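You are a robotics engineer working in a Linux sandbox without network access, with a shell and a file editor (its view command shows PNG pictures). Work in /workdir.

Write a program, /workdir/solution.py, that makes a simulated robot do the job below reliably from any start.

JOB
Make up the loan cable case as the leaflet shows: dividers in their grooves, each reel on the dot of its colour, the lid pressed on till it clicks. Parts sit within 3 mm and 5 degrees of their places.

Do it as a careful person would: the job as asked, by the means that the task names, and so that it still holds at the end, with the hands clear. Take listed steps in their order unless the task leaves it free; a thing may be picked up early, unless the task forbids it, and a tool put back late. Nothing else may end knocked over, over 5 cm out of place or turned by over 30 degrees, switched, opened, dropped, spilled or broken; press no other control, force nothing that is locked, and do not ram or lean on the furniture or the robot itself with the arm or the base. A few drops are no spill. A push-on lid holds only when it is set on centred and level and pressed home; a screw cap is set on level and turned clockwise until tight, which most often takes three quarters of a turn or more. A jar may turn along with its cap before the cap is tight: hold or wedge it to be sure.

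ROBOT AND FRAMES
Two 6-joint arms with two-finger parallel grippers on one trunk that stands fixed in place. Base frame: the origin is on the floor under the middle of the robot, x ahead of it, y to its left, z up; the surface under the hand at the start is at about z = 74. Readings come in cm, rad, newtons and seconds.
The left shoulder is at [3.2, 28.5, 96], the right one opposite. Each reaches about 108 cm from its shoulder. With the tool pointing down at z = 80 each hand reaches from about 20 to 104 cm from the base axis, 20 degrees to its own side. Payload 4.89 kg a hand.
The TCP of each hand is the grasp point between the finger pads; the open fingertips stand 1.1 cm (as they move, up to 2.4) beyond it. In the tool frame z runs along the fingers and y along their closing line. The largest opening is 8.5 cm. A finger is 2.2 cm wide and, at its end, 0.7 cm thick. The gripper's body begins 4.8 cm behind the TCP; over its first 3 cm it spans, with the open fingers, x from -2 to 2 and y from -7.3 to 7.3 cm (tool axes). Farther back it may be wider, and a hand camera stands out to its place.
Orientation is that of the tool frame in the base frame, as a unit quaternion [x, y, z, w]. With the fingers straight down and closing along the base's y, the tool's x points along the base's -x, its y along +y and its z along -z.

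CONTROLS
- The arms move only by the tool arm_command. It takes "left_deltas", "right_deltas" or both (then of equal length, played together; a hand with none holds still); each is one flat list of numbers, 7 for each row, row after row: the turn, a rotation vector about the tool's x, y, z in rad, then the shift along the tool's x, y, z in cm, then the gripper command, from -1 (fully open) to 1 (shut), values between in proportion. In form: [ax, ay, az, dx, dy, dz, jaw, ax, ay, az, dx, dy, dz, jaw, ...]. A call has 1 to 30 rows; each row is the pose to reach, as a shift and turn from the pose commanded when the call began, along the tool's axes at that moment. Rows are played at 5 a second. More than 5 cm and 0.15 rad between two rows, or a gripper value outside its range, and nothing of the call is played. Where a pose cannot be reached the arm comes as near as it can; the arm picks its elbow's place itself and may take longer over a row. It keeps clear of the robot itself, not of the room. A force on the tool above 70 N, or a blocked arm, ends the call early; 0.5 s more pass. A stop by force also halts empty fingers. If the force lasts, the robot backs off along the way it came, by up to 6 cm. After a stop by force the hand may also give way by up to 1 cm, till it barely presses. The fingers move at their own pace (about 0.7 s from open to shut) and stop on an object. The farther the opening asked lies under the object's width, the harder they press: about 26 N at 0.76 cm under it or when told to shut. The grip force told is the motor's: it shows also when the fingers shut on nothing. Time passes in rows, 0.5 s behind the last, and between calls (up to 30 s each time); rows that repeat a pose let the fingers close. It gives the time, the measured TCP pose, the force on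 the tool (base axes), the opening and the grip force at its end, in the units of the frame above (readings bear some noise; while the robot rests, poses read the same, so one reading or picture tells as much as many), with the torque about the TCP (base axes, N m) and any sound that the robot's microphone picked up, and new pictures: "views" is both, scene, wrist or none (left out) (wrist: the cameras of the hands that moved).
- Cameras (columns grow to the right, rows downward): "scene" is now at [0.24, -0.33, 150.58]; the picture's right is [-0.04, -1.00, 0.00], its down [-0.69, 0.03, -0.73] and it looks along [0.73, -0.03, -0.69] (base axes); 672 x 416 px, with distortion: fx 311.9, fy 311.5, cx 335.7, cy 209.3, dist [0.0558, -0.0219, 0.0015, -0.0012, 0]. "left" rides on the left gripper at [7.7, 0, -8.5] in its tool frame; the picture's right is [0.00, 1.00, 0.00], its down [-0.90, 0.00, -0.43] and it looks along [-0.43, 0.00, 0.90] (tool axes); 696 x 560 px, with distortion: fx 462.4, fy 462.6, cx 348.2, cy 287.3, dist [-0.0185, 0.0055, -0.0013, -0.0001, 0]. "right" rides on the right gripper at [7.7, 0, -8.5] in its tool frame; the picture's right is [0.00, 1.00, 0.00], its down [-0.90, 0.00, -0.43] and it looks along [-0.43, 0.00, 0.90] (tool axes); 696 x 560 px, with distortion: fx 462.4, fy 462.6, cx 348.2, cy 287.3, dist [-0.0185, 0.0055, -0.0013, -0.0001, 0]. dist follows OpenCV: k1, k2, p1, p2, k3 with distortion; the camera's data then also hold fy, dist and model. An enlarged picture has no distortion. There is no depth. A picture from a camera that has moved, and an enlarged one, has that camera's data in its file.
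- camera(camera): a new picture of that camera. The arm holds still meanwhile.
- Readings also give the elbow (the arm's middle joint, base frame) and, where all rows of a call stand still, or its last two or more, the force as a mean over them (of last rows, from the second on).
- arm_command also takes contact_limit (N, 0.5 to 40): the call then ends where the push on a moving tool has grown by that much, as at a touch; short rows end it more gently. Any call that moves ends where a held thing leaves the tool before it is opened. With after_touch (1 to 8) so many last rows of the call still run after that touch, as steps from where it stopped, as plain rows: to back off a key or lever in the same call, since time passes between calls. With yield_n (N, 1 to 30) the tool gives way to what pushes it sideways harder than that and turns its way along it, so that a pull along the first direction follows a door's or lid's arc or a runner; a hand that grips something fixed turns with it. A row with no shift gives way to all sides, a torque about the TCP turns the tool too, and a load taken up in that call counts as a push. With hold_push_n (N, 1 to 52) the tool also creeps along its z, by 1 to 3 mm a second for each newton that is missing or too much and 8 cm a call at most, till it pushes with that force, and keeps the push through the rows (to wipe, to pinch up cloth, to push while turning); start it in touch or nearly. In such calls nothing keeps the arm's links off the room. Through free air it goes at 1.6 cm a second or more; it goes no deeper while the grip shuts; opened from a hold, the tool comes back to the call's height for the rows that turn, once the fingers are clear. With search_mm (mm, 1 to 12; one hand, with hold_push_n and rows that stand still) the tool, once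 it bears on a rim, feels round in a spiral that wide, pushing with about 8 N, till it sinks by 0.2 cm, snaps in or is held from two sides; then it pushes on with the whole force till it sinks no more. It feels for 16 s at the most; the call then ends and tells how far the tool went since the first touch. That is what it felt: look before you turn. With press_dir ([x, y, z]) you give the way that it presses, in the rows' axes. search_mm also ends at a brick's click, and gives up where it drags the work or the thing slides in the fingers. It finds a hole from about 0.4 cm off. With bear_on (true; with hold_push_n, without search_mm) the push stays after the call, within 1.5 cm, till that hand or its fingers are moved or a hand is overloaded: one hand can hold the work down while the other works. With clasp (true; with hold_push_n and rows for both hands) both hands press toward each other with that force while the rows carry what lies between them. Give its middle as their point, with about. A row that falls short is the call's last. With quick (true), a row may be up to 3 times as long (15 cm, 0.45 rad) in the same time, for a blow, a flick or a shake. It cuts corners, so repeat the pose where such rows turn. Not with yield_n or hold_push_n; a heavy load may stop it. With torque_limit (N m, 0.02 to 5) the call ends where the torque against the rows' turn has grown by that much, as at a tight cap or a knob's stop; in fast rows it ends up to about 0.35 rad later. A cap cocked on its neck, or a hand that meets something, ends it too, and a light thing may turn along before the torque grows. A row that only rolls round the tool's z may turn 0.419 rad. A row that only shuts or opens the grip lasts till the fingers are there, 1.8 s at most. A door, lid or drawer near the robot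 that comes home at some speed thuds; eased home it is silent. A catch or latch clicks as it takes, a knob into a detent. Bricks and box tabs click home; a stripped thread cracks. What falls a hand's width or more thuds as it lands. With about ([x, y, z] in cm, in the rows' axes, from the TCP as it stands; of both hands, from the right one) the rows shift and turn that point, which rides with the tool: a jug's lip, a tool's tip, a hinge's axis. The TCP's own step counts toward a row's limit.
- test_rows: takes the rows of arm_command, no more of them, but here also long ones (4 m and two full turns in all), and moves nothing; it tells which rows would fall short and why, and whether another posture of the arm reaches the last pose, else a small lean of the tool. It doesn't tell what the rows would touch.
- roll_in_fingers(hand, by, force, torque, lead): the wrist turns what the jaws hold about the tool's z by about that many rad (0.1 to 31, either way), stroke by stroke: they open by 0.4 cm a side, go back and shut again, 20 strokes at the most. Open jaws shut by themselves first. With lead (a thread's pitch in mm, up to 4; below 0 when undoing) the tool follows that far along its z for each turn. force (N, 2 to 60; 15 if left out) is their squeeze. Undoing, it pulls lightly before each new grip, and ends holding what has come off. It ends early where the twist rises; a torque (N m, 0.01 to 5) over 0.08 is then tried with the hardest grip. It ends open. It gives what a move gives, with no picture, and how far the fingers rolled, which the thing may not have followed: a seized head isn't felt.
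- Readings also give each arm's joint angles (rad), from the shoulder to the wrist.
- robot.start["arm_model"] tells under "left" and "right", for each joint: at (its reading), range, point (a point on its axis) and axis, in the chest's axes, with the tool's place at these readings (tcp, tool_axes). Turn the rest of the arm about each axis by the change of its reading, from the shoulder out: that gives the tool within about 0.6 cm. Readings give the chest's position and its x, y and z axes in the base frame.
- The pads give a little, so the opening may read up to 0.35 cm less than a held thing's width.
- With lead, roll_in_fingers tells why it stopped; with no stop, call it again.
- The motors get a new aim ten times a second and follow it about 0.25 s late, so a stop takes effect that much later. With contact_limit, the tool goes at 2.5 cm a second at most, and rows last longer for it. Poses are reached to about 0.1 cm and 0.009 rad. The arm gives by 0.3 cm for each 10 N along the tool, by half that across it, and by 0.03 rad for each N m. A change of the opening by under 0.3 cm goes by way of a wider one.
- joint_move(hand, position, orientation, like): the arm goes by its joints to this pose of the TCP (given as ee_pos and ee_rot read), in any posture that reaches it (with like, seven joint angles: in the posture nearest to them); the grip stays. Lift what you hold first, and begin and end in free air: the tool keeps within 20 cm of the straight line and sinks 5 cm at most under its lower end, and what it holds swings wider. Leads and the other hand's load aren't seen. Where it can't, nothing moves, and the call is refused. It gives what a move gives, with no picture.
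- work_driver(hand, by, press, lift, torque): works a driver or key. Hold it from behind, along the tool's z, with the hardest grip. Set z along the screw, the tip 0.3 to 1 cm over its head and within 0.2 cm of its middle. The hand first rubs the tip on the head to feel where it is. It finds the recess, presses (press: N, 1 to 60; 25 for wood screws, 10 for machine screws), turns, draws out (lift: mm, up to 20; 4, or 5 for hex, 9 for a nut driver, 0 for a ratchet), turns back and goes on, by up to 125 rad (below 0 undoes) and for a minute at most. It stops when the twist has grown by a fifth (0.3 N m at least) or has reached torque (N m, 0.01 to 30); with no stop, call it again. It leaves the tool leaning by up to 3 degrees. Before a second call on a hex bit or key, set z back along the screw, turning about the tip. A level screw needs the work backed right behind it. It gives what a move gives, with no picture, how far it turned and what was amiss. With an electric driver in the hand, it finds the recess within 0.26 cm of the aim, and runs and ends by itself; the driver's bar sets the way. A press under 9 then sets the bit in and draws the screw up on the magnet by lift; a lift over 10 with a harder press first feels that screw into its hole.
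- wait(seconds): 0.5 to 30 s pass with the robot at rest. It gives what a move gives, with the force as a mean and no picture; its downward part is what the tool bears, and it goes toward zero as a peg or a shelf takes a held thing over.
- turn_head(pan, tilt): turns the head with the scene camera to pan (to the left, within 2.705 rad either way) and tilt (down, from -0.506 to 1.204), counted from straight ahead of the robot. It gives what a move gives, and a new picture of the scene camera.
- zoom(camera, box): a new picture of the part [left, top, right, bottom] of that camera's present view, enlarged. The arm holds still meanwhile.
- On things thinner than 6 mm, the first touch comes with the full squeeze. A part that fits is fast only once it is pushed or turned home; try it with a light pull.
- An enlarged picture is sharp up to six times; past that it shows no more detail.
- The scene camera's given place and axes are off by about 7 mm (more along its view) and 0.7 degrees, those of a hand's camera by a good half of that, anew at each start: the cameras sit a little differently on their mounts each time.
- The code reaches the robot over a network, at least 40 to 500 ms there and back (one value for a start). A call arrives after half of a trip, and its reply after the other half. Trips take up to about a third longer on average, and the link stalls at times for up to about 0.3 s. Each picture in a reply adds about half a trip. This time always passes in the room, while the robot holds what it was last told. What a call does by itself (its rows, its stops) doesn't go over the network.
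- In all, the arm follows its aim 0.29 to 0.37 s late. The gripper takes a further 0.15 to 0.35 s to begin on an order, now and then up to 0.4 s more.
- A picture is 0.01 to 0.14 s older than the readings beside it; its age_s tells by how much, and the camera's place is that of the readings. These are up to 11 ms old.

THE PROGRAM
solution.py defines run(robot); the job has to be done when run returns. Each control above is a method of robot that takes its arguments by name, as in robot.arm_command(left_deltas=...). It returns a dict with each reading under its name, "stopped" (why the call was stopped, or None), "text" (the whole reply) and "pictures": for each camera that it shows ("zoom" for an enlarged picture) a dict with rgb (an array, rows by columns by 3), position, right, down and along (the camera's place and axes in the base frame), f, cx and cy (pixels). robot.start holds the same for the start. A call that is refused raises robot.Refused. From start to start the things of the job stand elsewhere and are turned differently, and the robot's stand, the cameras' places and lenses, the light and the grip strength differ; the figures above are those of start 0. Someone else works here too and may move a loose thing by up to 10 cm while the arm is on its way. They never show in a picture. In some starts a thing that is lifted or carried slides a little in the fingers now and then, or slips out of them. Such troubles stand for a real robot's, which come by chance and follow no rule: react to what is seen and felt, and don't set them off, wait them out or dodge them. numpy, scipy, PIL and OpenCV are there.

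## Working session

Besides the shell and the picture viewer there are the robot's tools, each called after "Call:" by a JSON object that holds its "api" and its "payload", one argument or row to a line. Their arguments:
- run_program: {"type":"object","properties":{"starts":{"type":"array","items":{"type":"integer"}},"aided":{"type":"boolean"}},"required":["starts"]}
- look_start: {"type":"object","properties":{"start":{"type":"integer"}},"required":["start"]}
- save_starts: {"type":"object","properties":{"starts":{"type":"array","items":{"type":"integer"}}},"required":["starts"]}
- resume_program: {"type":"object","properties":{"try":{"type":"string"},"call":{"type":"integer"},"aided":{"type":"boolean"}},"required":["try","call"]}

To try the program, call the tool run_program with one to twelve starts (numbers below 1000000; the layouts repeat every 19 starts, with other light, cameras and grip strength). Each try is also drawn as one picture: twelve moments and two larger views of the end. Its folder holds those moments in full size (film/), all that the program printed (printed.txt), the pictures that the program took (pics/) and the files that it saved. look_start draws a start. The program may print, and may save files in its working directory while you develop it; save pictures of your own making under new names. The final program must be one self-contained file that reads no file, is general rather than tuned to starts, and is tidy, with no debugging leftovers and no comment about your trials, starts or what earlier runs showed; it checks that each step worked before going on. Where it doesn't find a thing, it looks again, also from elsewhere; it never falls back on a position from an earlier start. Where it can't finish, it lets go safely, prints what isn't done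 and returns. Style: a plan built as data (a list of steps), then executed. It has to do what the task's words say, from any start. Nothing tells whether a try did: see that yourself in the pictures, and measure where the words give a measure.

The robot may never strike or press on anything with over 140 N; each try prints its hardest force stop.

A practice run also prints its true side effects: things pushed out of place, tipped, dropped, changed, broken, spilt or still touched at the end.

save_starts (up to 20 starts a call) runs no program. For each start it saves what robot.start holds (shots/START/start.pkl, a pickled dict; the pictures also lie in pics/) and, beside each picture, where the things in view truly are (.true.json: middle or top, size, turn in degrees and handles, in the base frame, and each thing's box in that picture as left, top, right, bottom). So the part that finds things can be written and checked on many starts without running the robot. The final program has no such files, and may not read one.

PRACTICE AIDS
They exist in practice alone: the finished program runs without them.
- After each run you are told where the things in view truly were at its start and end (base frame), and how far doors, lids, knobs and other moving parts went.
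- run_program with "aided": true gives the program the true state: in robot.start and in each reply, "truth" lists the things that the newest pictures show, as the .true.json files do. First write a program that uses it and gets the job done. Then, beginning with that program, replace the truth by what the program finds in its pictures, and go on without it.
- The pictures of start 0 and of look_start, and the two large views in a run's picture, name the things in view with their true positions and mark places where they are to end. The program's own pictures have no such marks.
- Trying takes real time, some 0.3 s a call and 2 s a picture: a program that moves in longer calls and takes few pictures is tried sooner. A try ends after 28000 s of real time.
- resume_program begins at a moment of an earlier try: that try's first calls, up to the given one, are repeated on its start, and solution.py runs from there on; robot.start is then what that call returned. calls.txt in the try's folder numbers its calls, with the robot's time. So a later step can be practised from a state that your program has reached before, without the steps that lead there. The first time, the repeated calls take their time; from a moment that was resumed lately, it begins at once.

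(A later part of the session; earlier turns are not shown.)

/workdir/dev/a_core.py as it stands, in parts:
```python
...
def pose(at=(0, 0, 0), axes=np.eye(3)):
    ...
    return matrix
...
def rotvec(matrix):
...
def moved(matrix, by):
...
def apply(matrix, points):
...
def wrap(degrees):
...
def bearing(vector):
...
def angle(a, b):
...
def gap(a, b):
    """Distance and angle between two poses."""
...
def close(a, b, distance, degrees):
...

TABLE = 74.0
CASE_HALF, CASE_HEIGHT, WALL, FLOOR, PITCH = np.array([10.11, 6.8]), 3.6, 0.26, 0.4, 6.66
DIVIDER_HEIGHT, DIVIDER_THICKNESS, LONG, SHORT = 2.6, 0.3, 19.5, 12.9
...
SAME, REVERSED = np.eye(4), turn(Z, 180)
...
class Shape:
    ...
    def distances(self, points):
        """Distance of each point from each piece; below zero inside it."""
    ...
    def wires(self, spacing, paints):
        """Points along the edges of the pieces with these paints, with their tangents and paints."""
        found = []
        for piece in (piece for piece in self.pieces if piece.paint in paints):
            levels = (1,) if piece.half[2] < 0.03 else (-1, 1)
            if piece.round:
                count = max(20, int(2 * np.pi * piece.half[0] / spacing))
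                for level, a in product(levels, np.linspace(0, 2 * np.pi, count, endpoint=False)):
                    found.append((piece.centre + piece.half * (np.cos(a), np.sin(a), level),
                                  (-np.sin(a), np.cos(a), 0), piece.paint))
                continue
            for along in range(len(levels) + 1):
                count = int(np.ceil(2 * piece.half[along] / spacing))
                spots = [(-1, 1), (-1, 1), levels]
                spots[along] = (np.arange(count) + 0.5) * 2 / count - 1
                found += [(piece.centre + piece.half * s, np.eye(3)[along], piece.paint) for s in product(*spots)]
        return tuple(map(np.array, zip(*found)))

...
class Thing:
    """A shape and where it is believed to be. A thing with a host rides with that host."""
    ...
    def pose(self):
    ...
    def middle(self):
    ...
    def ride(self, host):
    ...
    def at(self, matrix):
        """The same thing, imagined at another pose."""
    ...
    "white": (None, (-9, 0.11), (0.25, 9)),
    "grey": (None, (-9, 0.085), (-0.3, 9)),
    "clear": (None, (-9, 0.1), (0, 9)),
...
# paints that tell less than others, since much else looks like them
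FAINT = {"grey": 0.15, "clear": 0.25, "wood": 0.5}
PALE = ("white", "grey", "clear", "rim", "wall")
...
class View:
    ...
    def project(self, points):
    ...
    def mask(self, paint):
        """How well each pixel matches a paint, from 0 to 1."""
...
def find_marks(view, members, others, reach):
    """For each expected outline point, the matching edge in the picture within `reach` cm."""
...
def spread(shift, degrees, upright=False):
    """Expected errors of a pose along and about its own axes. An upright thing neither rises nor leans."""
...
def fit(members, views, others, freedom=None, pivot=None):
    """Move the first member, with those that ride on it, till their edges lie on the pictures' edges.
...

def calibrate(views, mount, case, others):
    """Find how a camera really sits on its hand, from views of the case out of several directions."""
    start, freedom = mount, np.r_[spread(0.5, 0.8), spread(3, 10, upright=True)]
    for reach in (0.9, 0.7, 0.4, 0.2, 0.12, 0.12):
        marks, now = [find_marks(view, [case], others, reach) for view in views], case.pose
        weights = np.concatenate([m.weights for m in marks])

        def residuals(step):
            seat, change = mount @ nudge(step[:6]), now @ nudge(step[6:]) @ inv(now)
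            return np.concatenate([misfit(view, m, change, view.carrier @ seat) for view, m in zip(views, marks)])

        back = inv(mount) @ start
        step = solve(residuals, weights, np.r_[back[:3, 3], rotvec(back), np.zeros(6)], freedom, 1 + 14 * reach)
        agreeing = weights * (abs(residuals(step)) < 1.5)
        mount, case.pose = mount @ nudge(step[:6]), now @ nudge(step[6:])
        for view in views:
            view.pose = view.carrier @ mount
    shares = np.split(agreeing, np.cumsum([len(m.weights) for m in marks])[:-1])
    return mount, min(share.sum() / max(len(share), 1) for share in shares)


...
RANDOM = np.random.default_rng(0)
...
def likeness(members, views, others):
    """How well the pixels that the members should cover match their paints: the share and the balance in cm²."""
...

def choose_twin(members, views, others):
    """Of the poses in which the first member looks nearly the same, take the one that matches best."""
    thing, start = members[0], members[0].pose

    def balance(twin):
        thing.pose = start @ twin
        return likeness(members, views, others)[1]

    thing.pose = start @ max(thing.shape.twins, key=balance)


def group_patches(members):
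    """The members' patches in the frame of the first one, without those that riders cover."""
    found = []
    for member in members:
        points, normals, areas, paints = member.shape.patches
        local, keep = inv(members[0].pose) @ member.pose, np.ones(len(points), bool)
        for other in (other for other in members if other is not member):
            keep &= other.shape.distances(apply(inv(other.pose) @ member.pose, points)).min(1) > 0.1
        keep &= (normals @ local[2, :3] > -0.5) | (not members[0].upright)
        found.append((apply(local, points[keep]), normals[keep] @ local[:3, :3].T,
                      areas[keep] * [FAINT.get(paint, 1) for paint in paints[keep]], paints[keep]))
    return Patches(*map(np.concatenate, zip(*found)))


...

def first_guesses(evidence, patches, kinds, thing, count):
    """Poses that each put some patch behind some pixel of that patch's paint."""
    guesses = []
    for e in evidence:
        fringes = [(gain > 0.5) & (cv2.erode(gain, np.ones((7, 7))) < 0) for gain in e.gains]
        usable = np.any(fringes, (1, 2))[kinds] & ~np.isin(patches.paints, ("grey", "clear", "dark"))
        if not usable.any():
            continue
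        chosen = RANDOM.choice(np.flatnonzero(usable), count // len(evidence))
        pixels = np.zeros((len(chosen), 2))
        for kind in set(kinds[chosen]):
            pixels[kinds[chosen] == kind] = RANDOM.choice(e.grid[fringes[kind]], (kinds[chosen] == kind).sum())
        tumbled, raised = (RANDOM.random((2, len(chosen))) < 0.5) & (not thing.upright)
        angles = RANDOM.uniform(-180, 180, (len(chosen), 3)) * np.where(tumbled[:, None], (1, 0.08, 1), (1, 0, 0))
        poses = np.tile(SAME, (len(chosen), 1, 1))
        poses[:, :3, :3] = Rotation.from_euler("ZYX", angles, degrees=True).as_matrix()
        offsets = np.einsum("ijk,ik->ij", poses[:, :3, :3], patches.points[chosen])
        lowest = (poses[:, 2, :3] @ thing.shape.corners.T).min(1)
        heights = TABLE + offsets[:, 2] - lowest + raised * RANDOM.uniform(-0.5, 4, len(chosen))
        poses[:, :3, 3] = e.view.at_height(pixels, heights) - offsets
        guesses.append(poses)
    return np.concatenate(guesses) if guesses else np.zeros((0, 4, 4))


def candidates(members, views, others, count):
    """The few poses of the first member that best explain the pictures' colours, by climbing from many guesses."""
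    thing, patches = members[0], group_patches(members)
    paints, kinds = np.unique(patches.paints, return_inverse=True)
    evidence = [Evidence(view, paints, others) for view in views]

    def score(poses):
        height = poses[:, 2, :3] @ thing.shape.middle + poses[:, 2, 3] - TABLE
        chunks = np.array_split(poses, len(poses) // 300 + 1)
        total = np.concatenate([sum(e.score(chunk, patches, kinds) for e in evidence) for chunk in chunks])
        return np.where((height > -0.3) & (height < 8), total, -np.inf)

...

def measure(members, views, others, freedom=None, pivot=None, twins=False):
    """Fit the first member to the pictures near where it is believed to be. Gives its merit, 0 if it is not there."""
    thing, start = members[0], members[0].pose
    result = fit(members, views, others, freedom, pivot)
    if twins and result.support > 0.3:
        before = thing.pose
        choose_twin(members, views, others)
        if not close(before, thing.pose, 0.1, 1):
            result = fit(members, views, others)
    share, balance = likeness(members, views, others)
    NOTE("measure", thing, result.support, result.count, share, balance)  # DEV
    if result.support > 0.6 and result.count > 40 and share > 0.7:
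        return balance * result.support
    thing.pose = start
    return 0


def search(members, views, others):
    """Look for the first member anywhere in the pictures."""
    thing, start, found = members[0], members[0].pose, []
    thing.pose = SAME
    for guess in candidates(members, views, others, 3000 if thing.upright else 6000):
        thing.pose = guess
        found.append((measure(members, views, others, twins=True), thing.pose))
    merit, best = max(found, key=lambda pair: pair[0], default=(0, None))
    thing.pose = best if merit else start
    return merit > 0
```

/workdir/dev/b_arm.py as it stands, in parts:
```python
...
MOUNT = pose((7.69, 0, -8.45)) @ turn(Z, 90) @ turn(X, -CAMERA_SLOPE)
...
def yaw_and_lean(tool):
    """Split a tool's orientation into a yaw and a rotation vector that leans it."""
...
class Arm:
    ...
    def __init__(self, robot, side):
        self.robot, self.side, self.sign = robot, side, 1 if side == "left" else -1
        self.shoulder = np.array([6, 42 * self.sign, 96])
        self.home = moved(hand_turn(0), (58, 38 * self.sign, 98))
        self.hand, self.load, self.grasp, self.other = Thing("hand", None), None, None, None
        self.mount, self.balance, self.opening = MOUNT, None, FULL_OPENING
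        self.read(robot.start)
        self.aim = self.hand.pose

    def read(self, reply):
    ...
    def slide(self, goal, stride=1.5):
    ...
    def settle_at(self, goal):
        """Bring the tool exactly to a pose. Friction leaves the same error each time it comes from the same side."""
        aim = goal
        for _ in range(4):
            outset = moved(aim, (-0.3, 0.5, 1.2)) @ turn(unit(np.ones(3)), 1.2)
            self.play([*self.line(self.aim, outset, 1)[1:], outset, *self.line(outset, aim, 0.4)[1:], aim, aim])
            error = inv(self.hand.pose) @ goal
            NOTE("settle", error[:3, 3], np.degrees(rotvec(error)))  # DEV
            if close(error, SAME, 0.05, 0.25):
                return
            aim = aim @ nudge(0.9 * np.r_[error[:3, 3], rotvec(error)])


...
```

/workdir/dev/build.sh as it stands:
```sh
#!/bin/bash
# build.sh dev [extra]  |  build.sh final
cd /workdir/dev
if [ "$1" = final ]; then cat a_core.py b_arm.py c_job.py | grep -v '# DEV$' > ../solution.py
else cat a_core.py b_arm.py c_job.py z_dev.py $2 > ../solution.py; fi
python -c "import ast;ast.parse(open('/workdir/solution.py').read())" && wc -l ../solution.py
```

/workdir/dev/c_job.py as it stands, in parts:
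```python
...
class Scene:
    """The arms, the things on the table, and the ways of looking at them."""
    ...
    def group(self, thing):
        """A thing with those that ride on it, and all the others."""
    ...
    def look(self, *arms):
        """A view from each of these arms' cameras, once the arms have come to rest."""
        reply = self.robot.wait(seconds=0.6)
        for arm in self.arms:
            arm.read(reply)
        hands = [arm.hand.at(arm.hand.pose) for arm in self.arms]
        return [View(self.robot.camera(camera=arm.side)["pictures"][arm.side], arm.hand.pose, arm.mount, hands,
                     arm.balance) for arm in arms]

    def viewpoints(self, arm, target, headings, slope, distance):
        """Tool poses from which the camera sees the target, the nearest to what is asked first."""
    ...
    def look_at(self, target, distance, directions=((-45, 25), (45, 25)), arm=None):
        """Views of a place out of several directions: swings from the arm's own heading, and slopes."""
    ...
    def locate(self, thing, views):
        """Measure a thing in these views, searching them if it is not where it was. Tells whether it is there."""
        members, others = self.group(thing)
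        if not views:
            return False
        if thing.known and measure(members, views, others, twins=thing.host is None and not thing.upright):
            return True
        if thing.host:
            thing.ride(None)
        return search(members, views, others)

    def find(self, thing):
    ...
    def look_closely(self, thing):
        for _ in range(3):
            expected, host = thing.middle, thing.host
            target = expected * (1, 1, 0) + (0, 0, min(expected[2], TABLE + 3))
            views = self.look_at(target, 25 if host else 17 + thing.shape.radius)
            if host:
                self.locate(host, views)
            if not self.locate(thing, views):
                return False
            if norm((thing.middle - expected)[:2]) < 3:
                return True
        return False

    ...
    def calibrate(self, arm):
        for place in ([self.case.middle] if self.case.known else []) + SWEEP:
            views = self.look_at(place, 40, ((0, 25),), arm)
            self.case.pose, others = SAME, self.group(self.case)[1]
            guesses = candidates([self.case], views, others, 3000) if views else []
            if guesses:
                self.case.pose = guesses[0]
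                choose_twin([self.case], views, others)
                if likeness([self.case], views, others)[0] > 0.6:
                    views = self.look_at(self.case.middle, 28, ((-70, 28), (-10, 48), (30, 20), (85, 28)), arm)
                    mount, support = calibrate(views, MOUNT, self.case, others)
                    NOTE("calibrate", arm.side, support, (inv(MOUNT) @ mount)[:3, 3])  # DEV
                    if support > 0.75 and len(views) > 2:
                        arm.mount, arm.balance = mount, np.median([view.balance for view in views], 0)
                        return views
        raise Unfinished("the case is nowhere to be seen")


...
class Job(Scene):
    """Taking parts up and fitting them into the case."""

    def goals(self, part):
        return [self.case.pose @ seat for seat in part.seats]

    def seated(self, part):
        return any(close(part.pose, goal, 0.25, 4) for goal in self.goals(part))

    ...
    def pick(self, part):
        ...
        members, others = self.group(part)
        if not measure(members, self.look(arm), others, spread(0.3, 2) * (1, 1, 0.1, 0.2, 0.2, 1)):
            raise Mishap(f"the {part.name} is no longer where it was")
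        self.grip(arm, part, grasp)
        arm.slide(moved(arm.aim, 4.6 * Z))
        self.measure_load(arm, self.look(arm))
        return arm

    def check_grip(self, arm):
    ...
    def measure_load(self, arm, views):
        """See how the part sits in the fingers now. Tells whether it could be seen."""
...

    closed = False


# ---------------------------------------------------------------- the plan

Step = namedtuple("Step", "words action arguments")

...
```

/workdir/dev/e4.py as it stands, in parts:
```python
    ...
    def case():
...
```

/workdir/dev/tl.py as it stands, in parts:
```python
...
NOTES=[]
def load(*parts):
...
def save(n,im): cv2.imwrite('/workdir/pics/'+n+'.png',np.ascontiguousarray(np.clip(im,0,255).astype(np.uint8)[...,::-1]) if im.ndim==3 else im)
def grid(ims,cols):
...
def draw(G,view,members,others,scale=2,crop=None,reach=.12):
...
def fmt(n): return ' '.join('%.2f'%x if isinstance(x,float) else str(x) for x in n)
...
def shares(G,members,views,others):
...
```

View /workdir/pics/w.png

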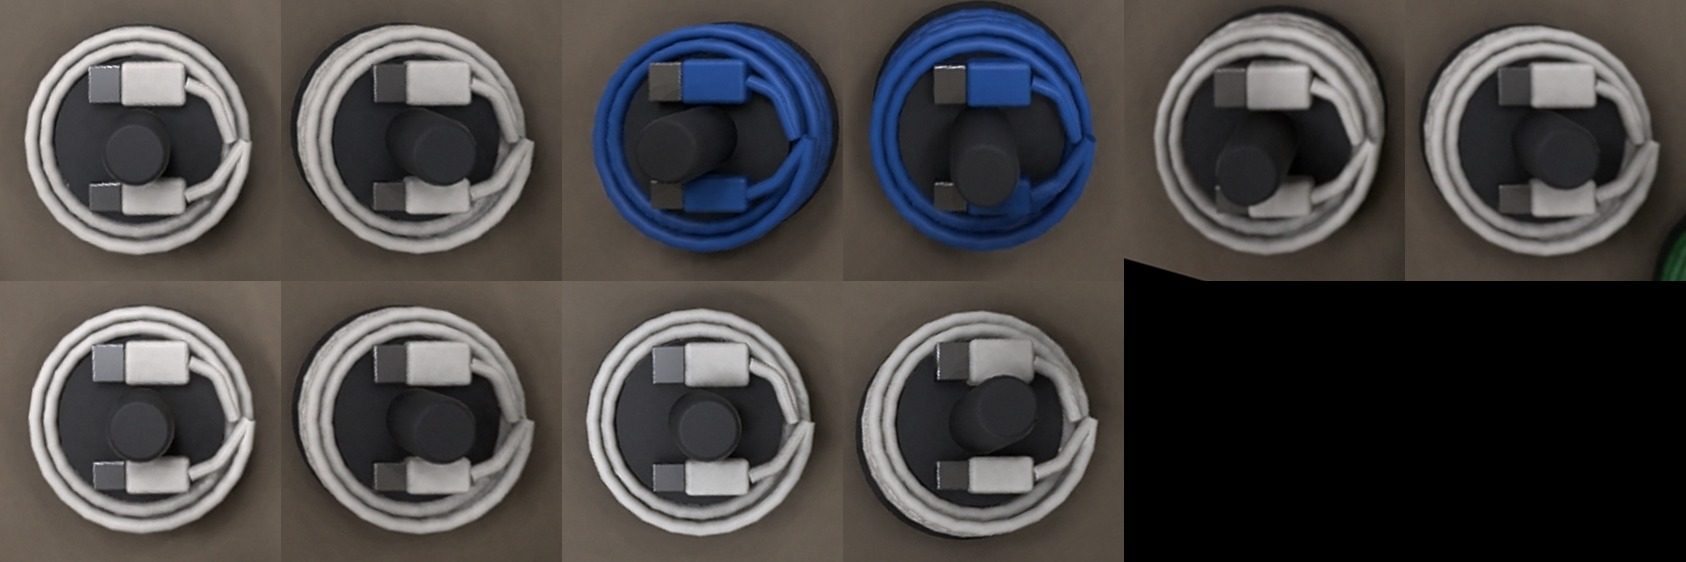

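```bash
cd /workdir/dev; python - <<'EOF'
import re
def sub(f,a,b,n=1):
    s=open(f).read(); assert s.count(a)>=1,(f,a); open(f,'w').write(s.replace(a,b) if n==0 else s.replace(a,b,n))
A='a_core.py'
sub(A,'TABLE = 74.0\n','TABLE, NEAR_EDGE = 74.0, 58.0\n')
sub(A,'"grey": (None, (-9, 0.085), (-0.3, 9)),','"grey": (None, (-9, 0.1), (-0.7, 9)),')
sub(A,'FAINT = {"grey": 0.15,','FAINT = {"grey": 0.08,')
s=open(A).read()
i=s.index('def choose_twin'); j=s.index('def group_patches')
s=s[:i]+'''def likely_twins(members, views, others):
    """Of the poses in which the first member looks nearly the same, the best match and its best distinct rival."""
    thing, start = members[0], members[0].pose

    def balance(twin):
        thing.pose = twin
        return likeness(members, views, others)[1]

    best, *rest = sorted(start @ np.array(thing.shape.twins), key=balance, reverse=True)
    thing.pose = start
    return [best] + [twin for twin in rest if gap(best, twin)[1] > 60][:1]


'''+s[j:]
s=s.replace('''        height = poses[:, 2, :3] @ thing.shape.middle + poses[:, 2, 3] - TABLE
''','''        ahead, _, height = (poses[:, :3, :3] @ thing.shape.middle + poses[:, :3, 3] - (NEAR_EDGE, 0, TABLE)).T
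''').replace('np.where((height > -0.3) & (height < 8), total','np.where((ahead > 0) & (height > -0.3) & (height < 8), total')
i=s.index('def measure(')
s=s[:i]+'''def measure(members, views, others, freedom=None, pivot=None):
    """Fit the first member to the pictures near where it is believed to be. Gives its merit, 0 if it is not there."""
    thing, start = members[0], members[0].pose
    support, count = fit(members, views, others, freedom, pivot)
    share, balance = likeness(members, views, others)
    NOTE("measure", thing, support, count, share, balance)  # DEV
    if count > 40 and min(support, share) > 0.55 and support + share > 1.3:
        return balance * support
    thing.pose = start
    return 0


def identify(guesses, members, views, others):
    """Measure the first member near each guess, twins included, and keep the best. Tells whether one was good."""
    thing, start, found = members[0], members[0].local, []
    for thing.pose in guesses:
        if fit(members, views, others).support > 0.3:
            for thing.pose in likely_twins(members, views, others):
                found.append((measure(members, views, others), thing.local))
    merit, best = max(found, key=lambda pair: pair[0], default=(0, None))
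    thing.local = best if merit else start
    return merit > 0


def search(members, views, others):
    """Look for the first member anywhere in the pictures."""
    return identify(candidates(members, views, others), members, views, others)
'''
s=s.replace('def candidates(members, views, others, count):','def candidates(members, views, others):')
s=s.replace('def first_guesses(evidence, patches, kinds, thing, count):','def first_guesses(evidence, patches, kinds, thing):')
s=s.replace('RANDOM.choice(np.flatnonzero(usable), count // len(evidence))','RANDOM.choice(np.flatnonzero(usable), 3000 if thing.upright else 6000)')
s=s.replace('first_guesses(evidence, patches, kinds, thing, count)','first_guesses(evidence, patches, kinds, thing)')
s=s.replace('''    found = []
    for member in members:
        points, normals, areas, paints = member.shape.patches
        local, keep = inv(members[0].pose) @ member.pose, np.ones(len(points), bool)
        for other in (other for other in members if other is not member):
            keep &= other.shape.distances(apply(inv(other.pose) @ member.pose, points)).min(1) > 0.1
        keep &= (normals @ local[2, :3] > -0.5) | (not members[0].upright)
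        found.append((apply(local, points[keep]), normals[keep] @ local[:3, :3].T,
''','''    found, placed = [], [members[0].at(SAME)] + [rider.at(rider.local) for rider in members[1:]]
    for member in placed:
        points, normals, areas, paints = member.shape.patches
        keep = (normals @ member.pose[2, :3] > -0.5) | (not members[0].upright)
        for other in (other for other in placed if other is not member):
            keep &= other.shape.distances(apply(inv(other.pose) @ member.pose, points)).min(1) > 0.1
        found.append((apply(member.pose, points[keep]), normals[keep] @ member.pose[:3, :3].T,
''')
s=s.replace('''    for e in evidence:
        fringes''','''    for e in evidence:
        fringes''')
s=s.replace('3000 if thing.upright else 6000)','(3000 if thing.upright else 6000) // len(evidence))')
s=s.replace('''        chosen = RANDOM.choice(np.flatnonzero(usable), (3000 if thing.upright else 6000) // len(evidence))''','''        chosen = RANDOM.choice(np.flatnonzero(usable), 1500 if thing.upright else 3000)''')
open(A,'w').write(s)

B='b_arm.py'
sub(B,'''        for _ in range(4):
            outset''','''        for _ in range(3):
            outset''')
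sub(B,'if close(error, SAME, 0.05, 0.25):','if close(error, SAME, 0.07, 0.4):')
sub(B,'self.hand, self.load, self.grasp, self.other = Thing("hand", None), None, None, None','self.hand, self.other = Thing("hand", None), None\n        self.load, self.grasp, self.source = None, None, None')

C='c_job.py'
sub(C,'''        if thing.known and measure(members, views, others, twins=thing.host is None and not thing.upright):
            return True
        if thing.host:
            thing.ride(None)
        return search(members, views, others)
''','''        if thing.host or thing.upright:
            if thing.known and measure(members, views, others):
                return True
        elif thing.known and identify([thing.pose], members, views, others):
            return True
        if thing.host:
            thing.ride(None)
        return search(members, views, others)
''')
sub(C,'''        for arm in self.arms:
            views = self.calibrate(arm)
            views += self.look_at(np.array([84, 23 * arm.sign, TABLE]), 40, ((-40, 25), (30, 25)), arm)
            for thing in (self.stand, *self.parts.values()):
                if not thing.known and not thing.host:
                    self.locate(thing, views[-2:])
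''','''        views = []
        for arm in self.arms:
            self.calibrate(arm)
            views += self.look_at(np.array([84, 23 * arm.sign, TABLE]), 40, ((-40, 25), (30, 25)), arm)
        for thing in (self.stand, *self.parts.values()):
            if not thing.host:
                self.locate(thing, views)
''')
sub(C,'''            self.case.pose, others = SAME, self.group(self.case)[1]
            guesses = candidates([self.case], views, others, 3000) if views else []
            if guesses:
                self.case.pose = guesses[0]
                choose_twin([self.case], views, others)
                if likeness([self.case], views, others)[0] > 0.6:
                    views = self.look_at(self.case.middle, 28, ((-70, 28), (-10, 48), (30, 20), (85, 28)), arm)
                    mount, support = calibrate(views, MOUNT, self.case, others)
                    NOTE("calibrate", arm.side, support, (inv(MOUNT) @ mount)[:3, 3])  # DEV
                    if support > 0.75 and len(views) > 2:
                        arm.mount, arm.balance = mount, np.median([view.balance for view in views], 0)
                        return views
''','''            for self.case.pose in candidates([self.case], views, [])[:1]:
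                self.case.pose = likely_twins([self.case], views, [])[0]
                if likeness([self.case], views, [])[0] > 0.55:
                    views = self.look_at(self.case.middle, 28, ((-70, 28), (-10, 48), (30, 20), (85, 28)), arm)
                    mount, support = calibrate(views, MOUNT, self.case)
                    NOTE("calibrate", arm.side, support, (inv(MOUNT) @ mount)[:3, 3])  # DEV
                    if support > 0.75 and len(views) > 2:
                        arm.mount, arm.balance = mount, np.median([view.balance for view in views], 0)
                        return
''')
sub(A,'def calibrate(views, mount, case, others):','def calibrate(views, mount, case):')
sub(A,'find_marks(view, [case], others, reach) for view','find_marks(view, [case], [], reach) for view')
sub(C,'spread(0.3, 2) * (1, 1, 0.1, 0.2, 0.2, 1)','spread(0.06, 0.5)')
sub(C,'''        arm.slide(moved(arm.aim, 4.6 * Z))
        self.measure_load(arm, self.look(arm))
        return arm
''','''        arm.slide(moved(arm.aim, 4.6 * Z))
        arm.source = arm.aim
        self.measure_load(arm, self.look(arm))
''')
sub(C,'''    """Taking parts up and fitting them into the case."""
''','''    """Taking parts up and fitting them into the case."""

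    closed = False
''')
sub(C,'''

    closed = False


# ---''','''


# ---''')
EOF
cat > z_dev.py <<'EOF'


# ======================= development harness =======================
import pickle as _pickle, time as _time, traceback as _tb, builtins as _bi
np.set_printoptions(precision=2, suppress=True, linewidth=220)
_out = open('out.txt', 'w')
_S = dict(time=0, truth=[], calls=0, pics=0, job=None, views={}, recs=[], depth=0)
def _log(*a): _bi.print('%6.1f' % _S['time'], *a, file=_out, flush=True)
def print(*a):
    _log('>>', *a)
    if not str(a[0]).startswith('Done'): _bi.print('%.0f' % _S['time'], *a)
def _key(name): return {'case': 'loan cable case', 'stand': 'divider stand', 'lid': 'clear case lid'}.get(name, name.replace(' reel', ' cable reel').replace('first ', '').replace('second ', ''))
def _truth(thing):
    key = _key(thing.name)
    ts = [t for t in _S['truth'] if t['name'] == key]
    if not ts: return ''
    t = min(ts, key=lambda t: norm(thing.middle - t['centre']))
    yaw = wrap(bearing(thing.pose[:, 0]) - t['yaw'])
    if 'reel' not in key: yaw = wrap(2 * yaw) / 2
    return 'err %s yaw %.1f tilt %.1f/%s' % (thing.middle - t['centre'], yaw, angle(thing.pose[:3, 2], Z), t['tilt'])
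def NOTE(tag, *a):
    if tag == 'measure':
        _S['last'] = (a[0].pose,) + a[1:]
        _log('  measure#%d' % len(_S['recs']), a[0].name, 'sup %.2f n %d share %.2f bal %.1f' % a[1:], a[0].middle, _truth(a[0]))
    elif tag == 'play':
        arm = a[0]; e = inv(arm.aim) @ arm.hand.pose; y, l = yaw_and_lean(arm.hand.pose)
        _log('    play#%d' % _S['calls'], arm.side[0], a[1], a[2] or '', arm.hand.pose[:3, 3], 'yaw %.0f' % y, np.degrees(l[:2]).round(0), 'e', arm.hand.pose[:3, 3] - arm.aim[:3, 3], '%.1f' % gap(e, SAME)[1], 'w', arm.width, 'F', arm.force, (a[3] or '')[:75], [l[:200] for l in arm.text.split('\n') if 'heard' in l or 'reach' in l or 'clear' in l and 'truth' not in l] or '')
    elif tag == 'stage':
        _log('  STAGE', a[0].name, a[1], a[2][:3, 3], np.degrees(rotvec(a[2])))
    else:
        _log(' ', tag, *[x.name if isinstance(x, Thing) else x for x in a])
def _th(t): return dict(name=t.name, pose=t.pose if t.known else None, upright=t.upright)
def _record(kind, members, views, others, **more):
    return dict(kind=kind, members=[_th(t) for t in members], others=[_th(t) for t in others], views=[v.id for v in views], truth=_S['truth'], time=_S['time'], **more)
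_look, _locate, _measure, _search = Scene.look, Scene.locate, measure, search
def _look2(self, *arms):
    _S['job'] = self
    views = _look(self, *arms)
    for i, v in enumerate(views):
        v.id = _S['pics'] - len(views) + i
        _S['views'][v.id] = dict(f=v.focal[0], fy=v.focal[1], cx=v.middle[0], cy=v.middle[1], dist=v.lens, carrier=v.carrier, pose=v.pose, balance=v.balance, hands=[(round(a.width, 1), a.hand.pose) for a in self.arms])
    return views
def measure(members, views, others, freedom=None, pivot=None):
    rec = _record('measure', members, views, others, freedom=freedom, pivot=pivot)
    merit = _measure(members, views, others, freedom, pivot)
    _S['recs'].append(dict(rec, merit=merit, result=_S['last']))
    return merit
def search(members, views, others):
    rec = _record('search', members, views, others)
    ok = _search(members, views, others)
    _log('  SEARCH#%d' % len(_S['recs']), members[0].name, ok, rec['views'])
    _S['recs'].append(dict(rec, merit=ok, result=_th(members[0])))
    return ok
def _locate2(self, thing, views):
    ok = _locate(self, thing, views)
    _log('  LOCATE', thing.name, ok, _truth(thing) if ok else '')
    return ok
Scene.look, Scene.locate = _look2, _locate2
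class _Spy:
    def __init__(self, robot): self._r = robot; self.start = robot.start; self.Refused = robot.Refused
    def __getattr__(self, name):
        def call(**k):
            k = _inject(name, k)
            try: r = getattr(self._r, name)(**k)
            except self.Refused as e: _log('REFUSED', name, e); raise
            _S['calls'] += 1; _S['pics'] += name == 'camera'; _S['time'] = r.get('time', _S['time'])
            if name == 'camera' and 'truth' in r:
                names = {t['name'] for t in r['truth']}
                _S['truth'] = [t for t in _S['truth'] if t['name'] not in names] + r['truth']
            return r
        return call
def _inject(name, k): return k
_run = run
def run(robot):
    t0 = _time.process_time()
    try: _run(_Spy(robot))
    except Exception: _log(_tb.format_exc()); _bi.print(_tb.format_exc()[-900:])
    _pickle.dump(dict(views=_S['views'], recs=_S['recs']), open('recs.pkl', 'wb'))
    _bi.print('END t=%.0f calls=%d pics=%d cpu=%.0f' % (_S['time'], _S['calls'], _S['pics'], _time.process_time() - t0))
EOF
cat >> tl.py <<'EOF'
import glob,os,functools
class Run:
    def __init__(s,G,path):
        s.G=G; path=path if os.path.isdir(path) else glob.glob('/workdir/runs/'+path)[0]; s.path=path
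        d=pickle.load(open(path+'/recs.pkl','rb')); s.meta,s.recs=d['views'],d['recs']
        fs=[f for f in glob.glob(path+'/pics/*.png') if not os.path.basename(f).startswith('000')]
        s.files=sorted(fs,key=lambda f:(int(os.path.basename(f).split('_')[0]),os.path.getmtime(f)))
        s.view=functools.lru_cache(12)(s.view)
    def view(s,i):
        G=s.G; v=dict(s.meta[i],rgb=cv2.imread(s.files[i])[...,::-1])
        return G['View'](v,v['carrier'],np.linalg.inv(v['carrier'])@v['pose'],[G['Thing']('hand',G['hand_shape'](w),p) for w,p in v['hands']],v['balance'])
    def get(s,k):
        G=s.G; r=s.recs[k]
        def shape(n):
            if n=='case': return G['CASE']
            if n=='stand': return G['STAND']
            if n=='lid': return G['LID']
            if 'long' in n: return G['LONG_DIVIDER']
            if 'short' in n: return G['SHORT_DIVIDER']
            return G['reel_shape'](n.split()[0])
        th=lambda t: G['Thing'](t['name'],shape(t['name']),t['pose'],t['upright'])
        members=[th(t) for t in r['members']]; others=[th(t) for t in r['others']]
        for m,y in zip(members[1:],(4.5,0,-4.5)+(0,)*9):
            if m.local is not None: m.ride(members[0])
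            else: m.host,m.local=members[0],G['pose']((0,y,2.5))
        return members,[s.view(i) for i in r['views']],others,r
EOF
cat > t_d.py <<'EOF'
# t_d.py RUN k1 k2 ... : replay measure records and draw
from tl import *
G=load('a_core'); globals().update(G)
R=Run(G,sys.argv[1]); ims=[]
for k in map(int,sys.argv[2:]):
    members,views,others,r=R.get(k)
    if r['kind']=='search': ok=search(members,views,others)
    else:
        P=members[0].pose; fit(members,views,others,r['freedom'],r['pivot']); Q=members[0].pose; members[0].pose=P
        ok=measure(members,views,others,r['freedom'],r['pivot']); members[0].pose=Q
    print(k,members[0].name,ok,[fmt(n[2:]) for n in NOTES]); NOTES.clear()
    if not members[0].known: members[0].pose=pose((0,0,0))
    print(sorted(shares(G,members,views,others).items()))
    for v in views[:4]:
        hs=members[0].shape.hues
        c=np.clip(v.project(members[0].middle),(200,160),(496,400)) if members[0].shape.radius<5 else None
        a=draw(G,v,members,others,2); b=cv2.resize(np.dstack([v.mask(hs[0]),v.mask('olive'),v.mask('dark')*.6])*255,None,fx=2,fy=2).astype(np.uint8)
        if c is not None: a,b=[cv2.getRectSubPix(x,(800,640),tuple(map(float,2*c))) for x in (a,b)]
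        ims+=[cv2.resize(x,(480,386),interpolation=cv2.INTER_AREA) for x in (a,b)]
save('d',grid(ims,4))
EOF
./build.sh dev
```

```text
1498 ../solution.py
```

Call:
{"api": "run_program", "payload": {
  "starts": [5,9],
  "aided": true
}}

```text
start 5: the program ran to its end; ended at 352 s after 220 calls; force stops 0; side effects: none; picture: runs/009_start5/film.png
truly, at the start (base frame, cm): loan cable case middle [83.9, -0.5, 75.8], turned -64.0 degrees; yellow cable reel middle [70.9, -31.2, 75.4], turned -142.0 degrees; green cable reel middle [81.8, -18.3, 75.4], turned -61.0 degrees; white cable reel middle [68.7, -19.6, 75.4], turned 66.0 degrees; blue cable reel middle [95.5, -33.2, 75.4], turned 127.0 degrees; orange cable reel middle [96.5, -17.6, 75.4], turned -93.0 degrees; red cable reel middle [83.9, -32.6, 75.4], turned -47.0 degrees; long divider middle [76.5, 24.7, 76.5], turned -84.0 degrees; short divider middle [67.5, 23.8, 76.5], turned -84.0 degrees; short divider middle [72.0, 24.2, 76.5], turned -84.0 degrees; clear case lid middle [90.1, 25.9, 75.3], turned -101.0 degrees; divider stand middle [72.0, 24.2, 75.0], turned -84.0 degrees
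truly, at the end (base frame, cm): loan cable case middle [84.5, -0.6, 75.8], turned -63.0 degrees; yellow cable reel middle [70.9, -31.2, 75.4], turned -142.0 degrees; green cable reel middle [81.8, -18.3, 75.4], turned -61.0 degrees; white cable reel middle [68.7, -19.6, 75.4], turned 66.0 degrees; blue cable reel middle [95.5, -33.2, 75.4], turned 127.0 degrees; orange cable reel middle [96.5, -17.6, 75.4], turned -93.0 degrees; red cable reel middle [83.9, -32.6, 75.4], turned -47.0 degrees; long divider middle [84.5, -0.6, 75.7], turned -63.0 degrees; short divider middle [67.6, 23.8, 76.5], turned -84.0 degrees; short divider middle [75.3, 39.2, 75.3], turned -153.0 degrees; clear case lid middle [90.1, 25.9, 75.3], turned -101.0 degrees; divider stand middle [72.1, 24.3, 75.0], turned -84.0 degrees
214 The first short divider caught on its way in; lifting it again.
228 The first short divider caught on its way in; lifting it again.
242 The first short divider caught on its way in; lifting it again.
257 The first short divider caught on its way in; lifting it again.
259 Trying again: the first short divider does not go in.
280 The first short divider caught on its way in; lifting it again.
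295 The first short divider caught on its way in; lifting it again.
309 The first short divider caught on its way in; lifting it again.
323 The first short divider caught on its way in; lifting it again.
326 Trying again: the first short divider does not go in.
327 Stopping: the first short divider cannot be brought to its seat.
352 Not done: put the first short divider into its grooves.
352 Not done: put the second short divider into its grooves.
352 Not done: put the white reel on its dot.
352 Not done: put the green reel on its dot.
352 Not done: put the yellow reel on its dot.
352 Not done: put the red reel on its dot.
352 Not done: put the orange reel on its dot.
352 Not done: put the blue reel on its dot.
352 Not done: check the contents.
352 Not done: press the lid on till it clicks.
END t=352 calls=220 pics=78 cpu=23

start 9: the program ran to its end; ended at 788 s after 490 calls; force stops 0; side effects: none; picture: runs/009_start9/film.png
truly, at the start (base frame, cm): loan cable case middle [77.0, -0.5, 75.8], turned -89.0 degrees; yellow cable reel middle [68.4, -33.1, 75.4], turned -158.0 degrees; green cable reel middle [81.3, -21.2, 75.4], turned -26.0 degrees; white cable reel middle [69.4, -18.5, 75.4], turned 71.0 degrees; blue cable reel middle [98.1, -31.9, 75.4], turned 129.0 degrees; orange cable reel middle [92.9, -16.8, 75.4], turned -136.0 degrees; red cable reel middle [82.7, -32.3, 75.4], turned -63.0 degrees; long divider middle [78.5, 23.4, 76.5], turned -114.0 degrees; short divider middle [70.2, 27.1, 76.5], turned -114.0 degrees; short divider middle [74.4, 25.2, 76.5], turned -114.0 degrees; clear case lid middle [93.1, 22.3, 75.3], turned -95.0 degrees; divider stand middle [74.4, 25.2, 75.0], turned -114.0 degrees
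truly, at the end (base frame, cm): loan cable case middle [76.6, -0.7, 75.8], turned -90.0 degrees; yellow cable reel middle [68.4, -33.1, 75.4], turned -158.0 degrees; green cable reel middle [81.3, -21.2, 75.4], turned -26.0 degrees; white cable reel middle [71.9, -18.0, 75.4], turned -87.0 degrees; blue cable reel middle [98.1, -31.9, 75.4], turned 129.0 degrees; orange cable reel middle [92.9, -16.8, 75.4], turned -136.0 degrees; red cable reel middle [82.7, -32.3, 75.4], turned -63.0 degrees; long divider middle [76.6, -0.7, 75.7], turned 90.0 degrees; short divider middle [76.6, 2.6, 75.7], turned -180.0 degrees; short divider middle [76.6, -4.0, 75.7], turned -180.0 degrees; clear case lid middle [93.1, 22.3, 75.3], turned -95.0 degrees; divider stand middle [74.2, 25.3, 75.0], turned -112.0 degrees
138 Trying again: the left arm stopped short: it could not follow.
217 The long divider caught on its way in; lifting it again.
231 The long divider caught on its way in; lifting it again.
244 The long divider caught on its way in; lifting it again.
263 The long divider caught on its way in; lifting it again.
265 Trying again: the long divider does not go in.
427 The second short divider caught on its way in; lifting it again.
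444 The second short divider caught on its way in; lifting it again.
463 The second short divider caught on its way in; lifting it again.
571 Trying again: the white reel cannot be made out in the fingers.
591 Trying again: the white reel cannot be made out in the fingers.
609 Trying again: the white reel cannot be made out in the fingers.
629 Trying again: the white reel cannot be made out in the fingers.
647 Trying again: the white reel cannot be made out in the fingers.
667 Trying again: the white reel cannot be made out in the fingers.
687 Trying again: the white reel cannot be made out in the fingers.
707 Trying again: the white reel cannot be made out in the fingers.
728 Trying again: the white reel cannot be made out in the fingers.
745 Trying again: the white reel cannot be made out in the fingers.
766 Trying again: the white reel cannot be made out in the fingers.
766 Stopping: the white reel could not be fitted.
788 Not done: put the white reel on its dot.
788 Not done: put the green reel on its dot.
788 Not done: put the yellow reel on its dot.
788 Not done: put the red reel on its dot.
788 Not done: put the orange reel on its dot.
788 Not done: put the blue reel on its dot.
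788 Not done: check the contents.
788 Not done: press the lid on till it clicks.
END t=788 calls=490 pics=157 cpu=42
```

```bash
cd /workdir/runs; grep -n "STAGE\|>>\|LOCATE\|pick\|calib" 009_start5/out.txt | cut -c1-170 | head -90
```

```text
7:  25.5   calibrate left 0.9931623931623932 [-0.02  0.1   0.2 ]
16:  64.0   calibrate right 1.0 [-0.19 -0.01 -0.82]
24:  75.5   LOCATE stand True err [-0.01  0.06  0.  ] yaw -0.2 tilt 0.0/0
26:  75.5   LOCATE white reel False 
36:  75.5   LOCATE green reel True err [-0.06  0.03  0.1 ] yaw 2.0 tilt 1.5/0
44:  75.5   LOCATE yellow reel True err [ 0.04 -0.16  0.17] yaw 0.5 tilt 3.0/0
52:  75.5   LOCATE red reel True err [ 0.06 -0.01  0.2 ] yaw 1.6 tilt 1.2/0
56:  75.5   LOCATE orange reel True err [-0.16  0.07  0.3 ] yaw 1.8 tilt 1.5/0
66:  75.5   LOCATE blue reel True err [0.07 0.08 0.17] yaw -0.5 tilt 1.1/0
69:  75.5   LOCATE lid True err [ 0.01 -0.1   0.06] yaw -0.5 tilt 0.8/0
70:  75.5 >> Done: find the case and the parts.
75: 102.9   LOCATE stand True err [-0.02  0.07  0.  ] yaw -0.1 tilt 0.0/0
77: 102.9   LOCATE long divider True err [ 0.01  0.02 -0.06] yaw -0.0 tilt 1.2/0
78: 102.9   pick long divider left (np.float64(-84.04993552939649), array([-0.02,  0.01, -0.  ])) [-0.    0.    2.15] (0.3, 2.4, np.float64(1.7763568394002505e-15), False
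89: 127.2   LOCATE case True err [-0.02  0.03 -0.  ] yaw -0.2 tilt 0.0/0
95: 133.3   LOCATE case True err [ 0.01  0.03 -0.  ] yaw -0.3 tilt 0.0/0
97: 133.3   STAGE long divider 2.6 [-0.    0.04 -0.02] [ 0.08 -0.15 -0.13]
100: 138.2   LOCATE case True err [ 0.02  0.04 -0.  ] yaw -0.2 tilt 0.0/0
102: 138.2   STAGE long divider 0 [0.02 0.03 0.03] [ 0.2  -0.62 -0.17]
109: 157.5   LOCATE case True err [-0.07  0.04 -0.  ] yaw 0.4 tilt 0.0/0
111: 157.5   LOCATE long divider True err [-0.05  0.06  0.05] yaw 0.5 tilt 2.5/0
112: 157.5 >> Done: put the long divider into its grooves.
117: 171.6   LOCATE stand True err [0.02 0.09 0.  ] yaw -0.3 tilt 0.0/0
119: 171.6   LOCATE first short divider True err [0.05 0.07 0.02] yaw -0.4 tilt 1.1/0
120: 171.6   pick first short divider left (np.float64(-84.36978659842516), array([-0.02,  0.  , -0.  ])) [2.2  0.   2.15] (0.3, 2.4, np.float64(1.0999999999999979), Fals
131: 197.7   LOCATE case True err [-0.01  0.01 -0.  ] yaw -0.2 tilt 0.0/0
141: 209.0   LOCATE case True err [ 0.07 -0.07 -0.  ] yaw -0.1 tilt 0.0/0
143: 209.0   STAGE first short divider 2.6 [ 0.06 -0.05 -0.03] [-0.02  0.09 -0.14]
146: 213.8   LOCATE case True err [ 0.05 -0.06 -0.  ] yaw -0.0 tilt 0.0/0
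148: 213.8   STAGE first short divider 0 [ 0.29 -0.01  0.2 ] [ 0.05  0.35 -0.01]
149: 213.8 >> The first short divider caught on its way in; lifting it again.
152: 217.3   LOCATE case True err [ 0.05 -0.03 -0.  ] yaw -0.0 tilt 0.0/0
158: 223.2   LOCATE case True err [-0.02 -0.02 -0.  ] yaw -0.0 tilt 0.0/0
160: 223.2   STAGE first short divider 2.6 [ 0.01 -0.    0.05] [-0.06 -0.26  0.08]
163: 228.1   LOCATE case True err [ 0.03 -0.02 -0.  ] yaw 0.1 tilt 0.0/0
165: 228.1   STAGE first short divider 0 [0.31 0.03 0.15] [-0.12  0.53 -0.04]
166: 228.1 >> The first short divider caught on its way in; lifting it again.
169: 231.6   LOCATE case True err [ 0.03 -0.02 -0.  ] yaw -0.1 tilt 0.0/0
175: 237.7   LOCATE case True err [ 0.05 -0.04 -0.  ] yaw 0.1 tilt 0.0/0
177: 237.7   STAGE first short divider 2.6 [ 0.01  0.03 -0.06] [-0.15 -0.03 -0.15]
180: 242.4   LOCATE case True err [ 0.01 -0.05 -0.  ] yaw 0.3 tilt 0.0/0
182: 242.4   STAGE first short divider 0 [0.3  0.01 0.2 ] [ 0.04  0.48 -0.16]
183: 242.4 >> The first short divider caught on its way in; lifting it again.
186: 245.9   LOCATE case True err [ 0.01 -0.07 -0.  ] yaw -0.1 tilt 0.0/0
192: 252.0   LOCATE case True err [ 0.03 -0.04 -0.  ] yaw 0.2 tilt 0.0/0
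194: 252.0   STAGE first short divider 2.6 [ 0.03  0.07 -0.08] [-0.32  0.3  -0.44]
197: 256.6   LOCATE case True err [-0.02  0.01 -0.  ] yaw 0.2 tilt 0.0/0
199: 256.6   STAGE first short divider 0 [0.3  0.01 0.15] [-0.23  0.4  -0.15]
200: 256.6 >> The first short divider caught on its way in; lifting it again.
202: 258.8 >> Trying again: the first short divider does not go in.
206: 264.3   LOCATE case True err [ 0.03 -0.03 -0.  ] yaw -0.1 tilt 0.0/0
216: 275.6   LOCATE case True err [ 0.02 -0.04 -0.  ] yaw -0.1 tilt 0.0/0
218: 275.6   STAGE first short divider 2.6 [ 0.01 -0.01  0.01] [ 0.28 -0.39 -0.2 ]
221: 280.4   LOCATE case True err [ 0.   -0.04 -0.  ] yaw 0.2 tilt 0.0/0
223: 280.4   STAGE first short divider 0 [0.26 0.01 0.15] [ 0.07  0.6  -0.22]
224: 280.4 >> The first short divider caught on its way in; lifting it again.
227: 283.9   LOCATE case True err [-0.04 -0.01 -0.  ] yaw 0.0 tilt 0.0/0
233: 289.9   LOCATE case True err [-0.02 -0.01 -0.  ] yaw -0.1 tilt 0.0/0
235: 289.9   STAGE first short divider 2.6 [ 0.05  0.01 -0.  ] [-0.01  0.41  0.05]
238: 294.8   LOCATE case True err [ 0.05 -0.03 -0.  ] yaw 0.2 tilt 0.0/0
240: 294.8   STAGE first short divider 0 [0.28 0.01 0.14] [-0.28  0.58 -0.1 ]
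241: 294.8 >> The first short divider caught on its way in; lifting it again.
244: 298.2   LOCATE case True err [ 0.03 -0.02 -0.  ] yaw 0.2 tilt 0.0/0
250: 304.2   LOCATE case True err [-0.04 -0.02 -0.  ] yaw 0.3 tilt 0.0/0
252: 304.2   STAGE first short divider 2.6 [0.03 0.04 0.02] [-0.23 -0.03 -0.04]
255: 309.1   LOCATE case True err [ 0.04 -0.06 -0.  ] yaw 0.4 tilt 0.0/0
257: 309.1   STAGE first short divider 0 [ 0.24 -0.    0.12] [ 0.13  0.55 -0.03]
258: 309.1 >> The first short divider caught on its way in; lifting it again.
261: 312.6   LOCATE case True err [ 0.03 -0.05 -0.  ] yaw 0.4 tilt 0.0/0
267: 318.6   LOCATE case True err [ 0.06 -0.07 -0.  ] yaw -0.6 tilt 0.0/0
269: 318.6   STAGE first short divider 2.6 [0.05 0.05 0.  ] [-0.15 -0.   -0.05]
272: 323.4   LOCATE case True err [ 0.02 -0.06 -0.  ] yaw -0.4 tilt 0.0/0
274: 323.4   STAGE first short divider 0 [ 0.25 -0.04  0.12] [-0.02  0.46 -0.21]
275: 323.4 >> The first short divider caught on its way in; lifting it again.
277: 325.6 >> Trying again: the first short divider does not go in.
278: 326.9 >> Stopping: the first short divider cannot be brought to its seat.
286: 351.9 >> Not done: put the first short divider into its grooves.
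287: 351.9 >> Not done: put the second short divider into its grooves.
288: 351.9 >> Not done: put the white reel on its dot.
289: 351.9 >> Not done: put the green reel on its dot.
290: 351.9 >> Not done: put the yellow reel on its dot.
291: 351.9 >> Not done: put the red reel on its dot.
292: 351.9 >> Not done: put the orange reel on its dot.
293: 351.9 >> Not done: put the blue reel on its dot.
294: 351.9 >> Not done: check the contents.
295: 351.9 >> Not done: press the lid on till it clicks.
```

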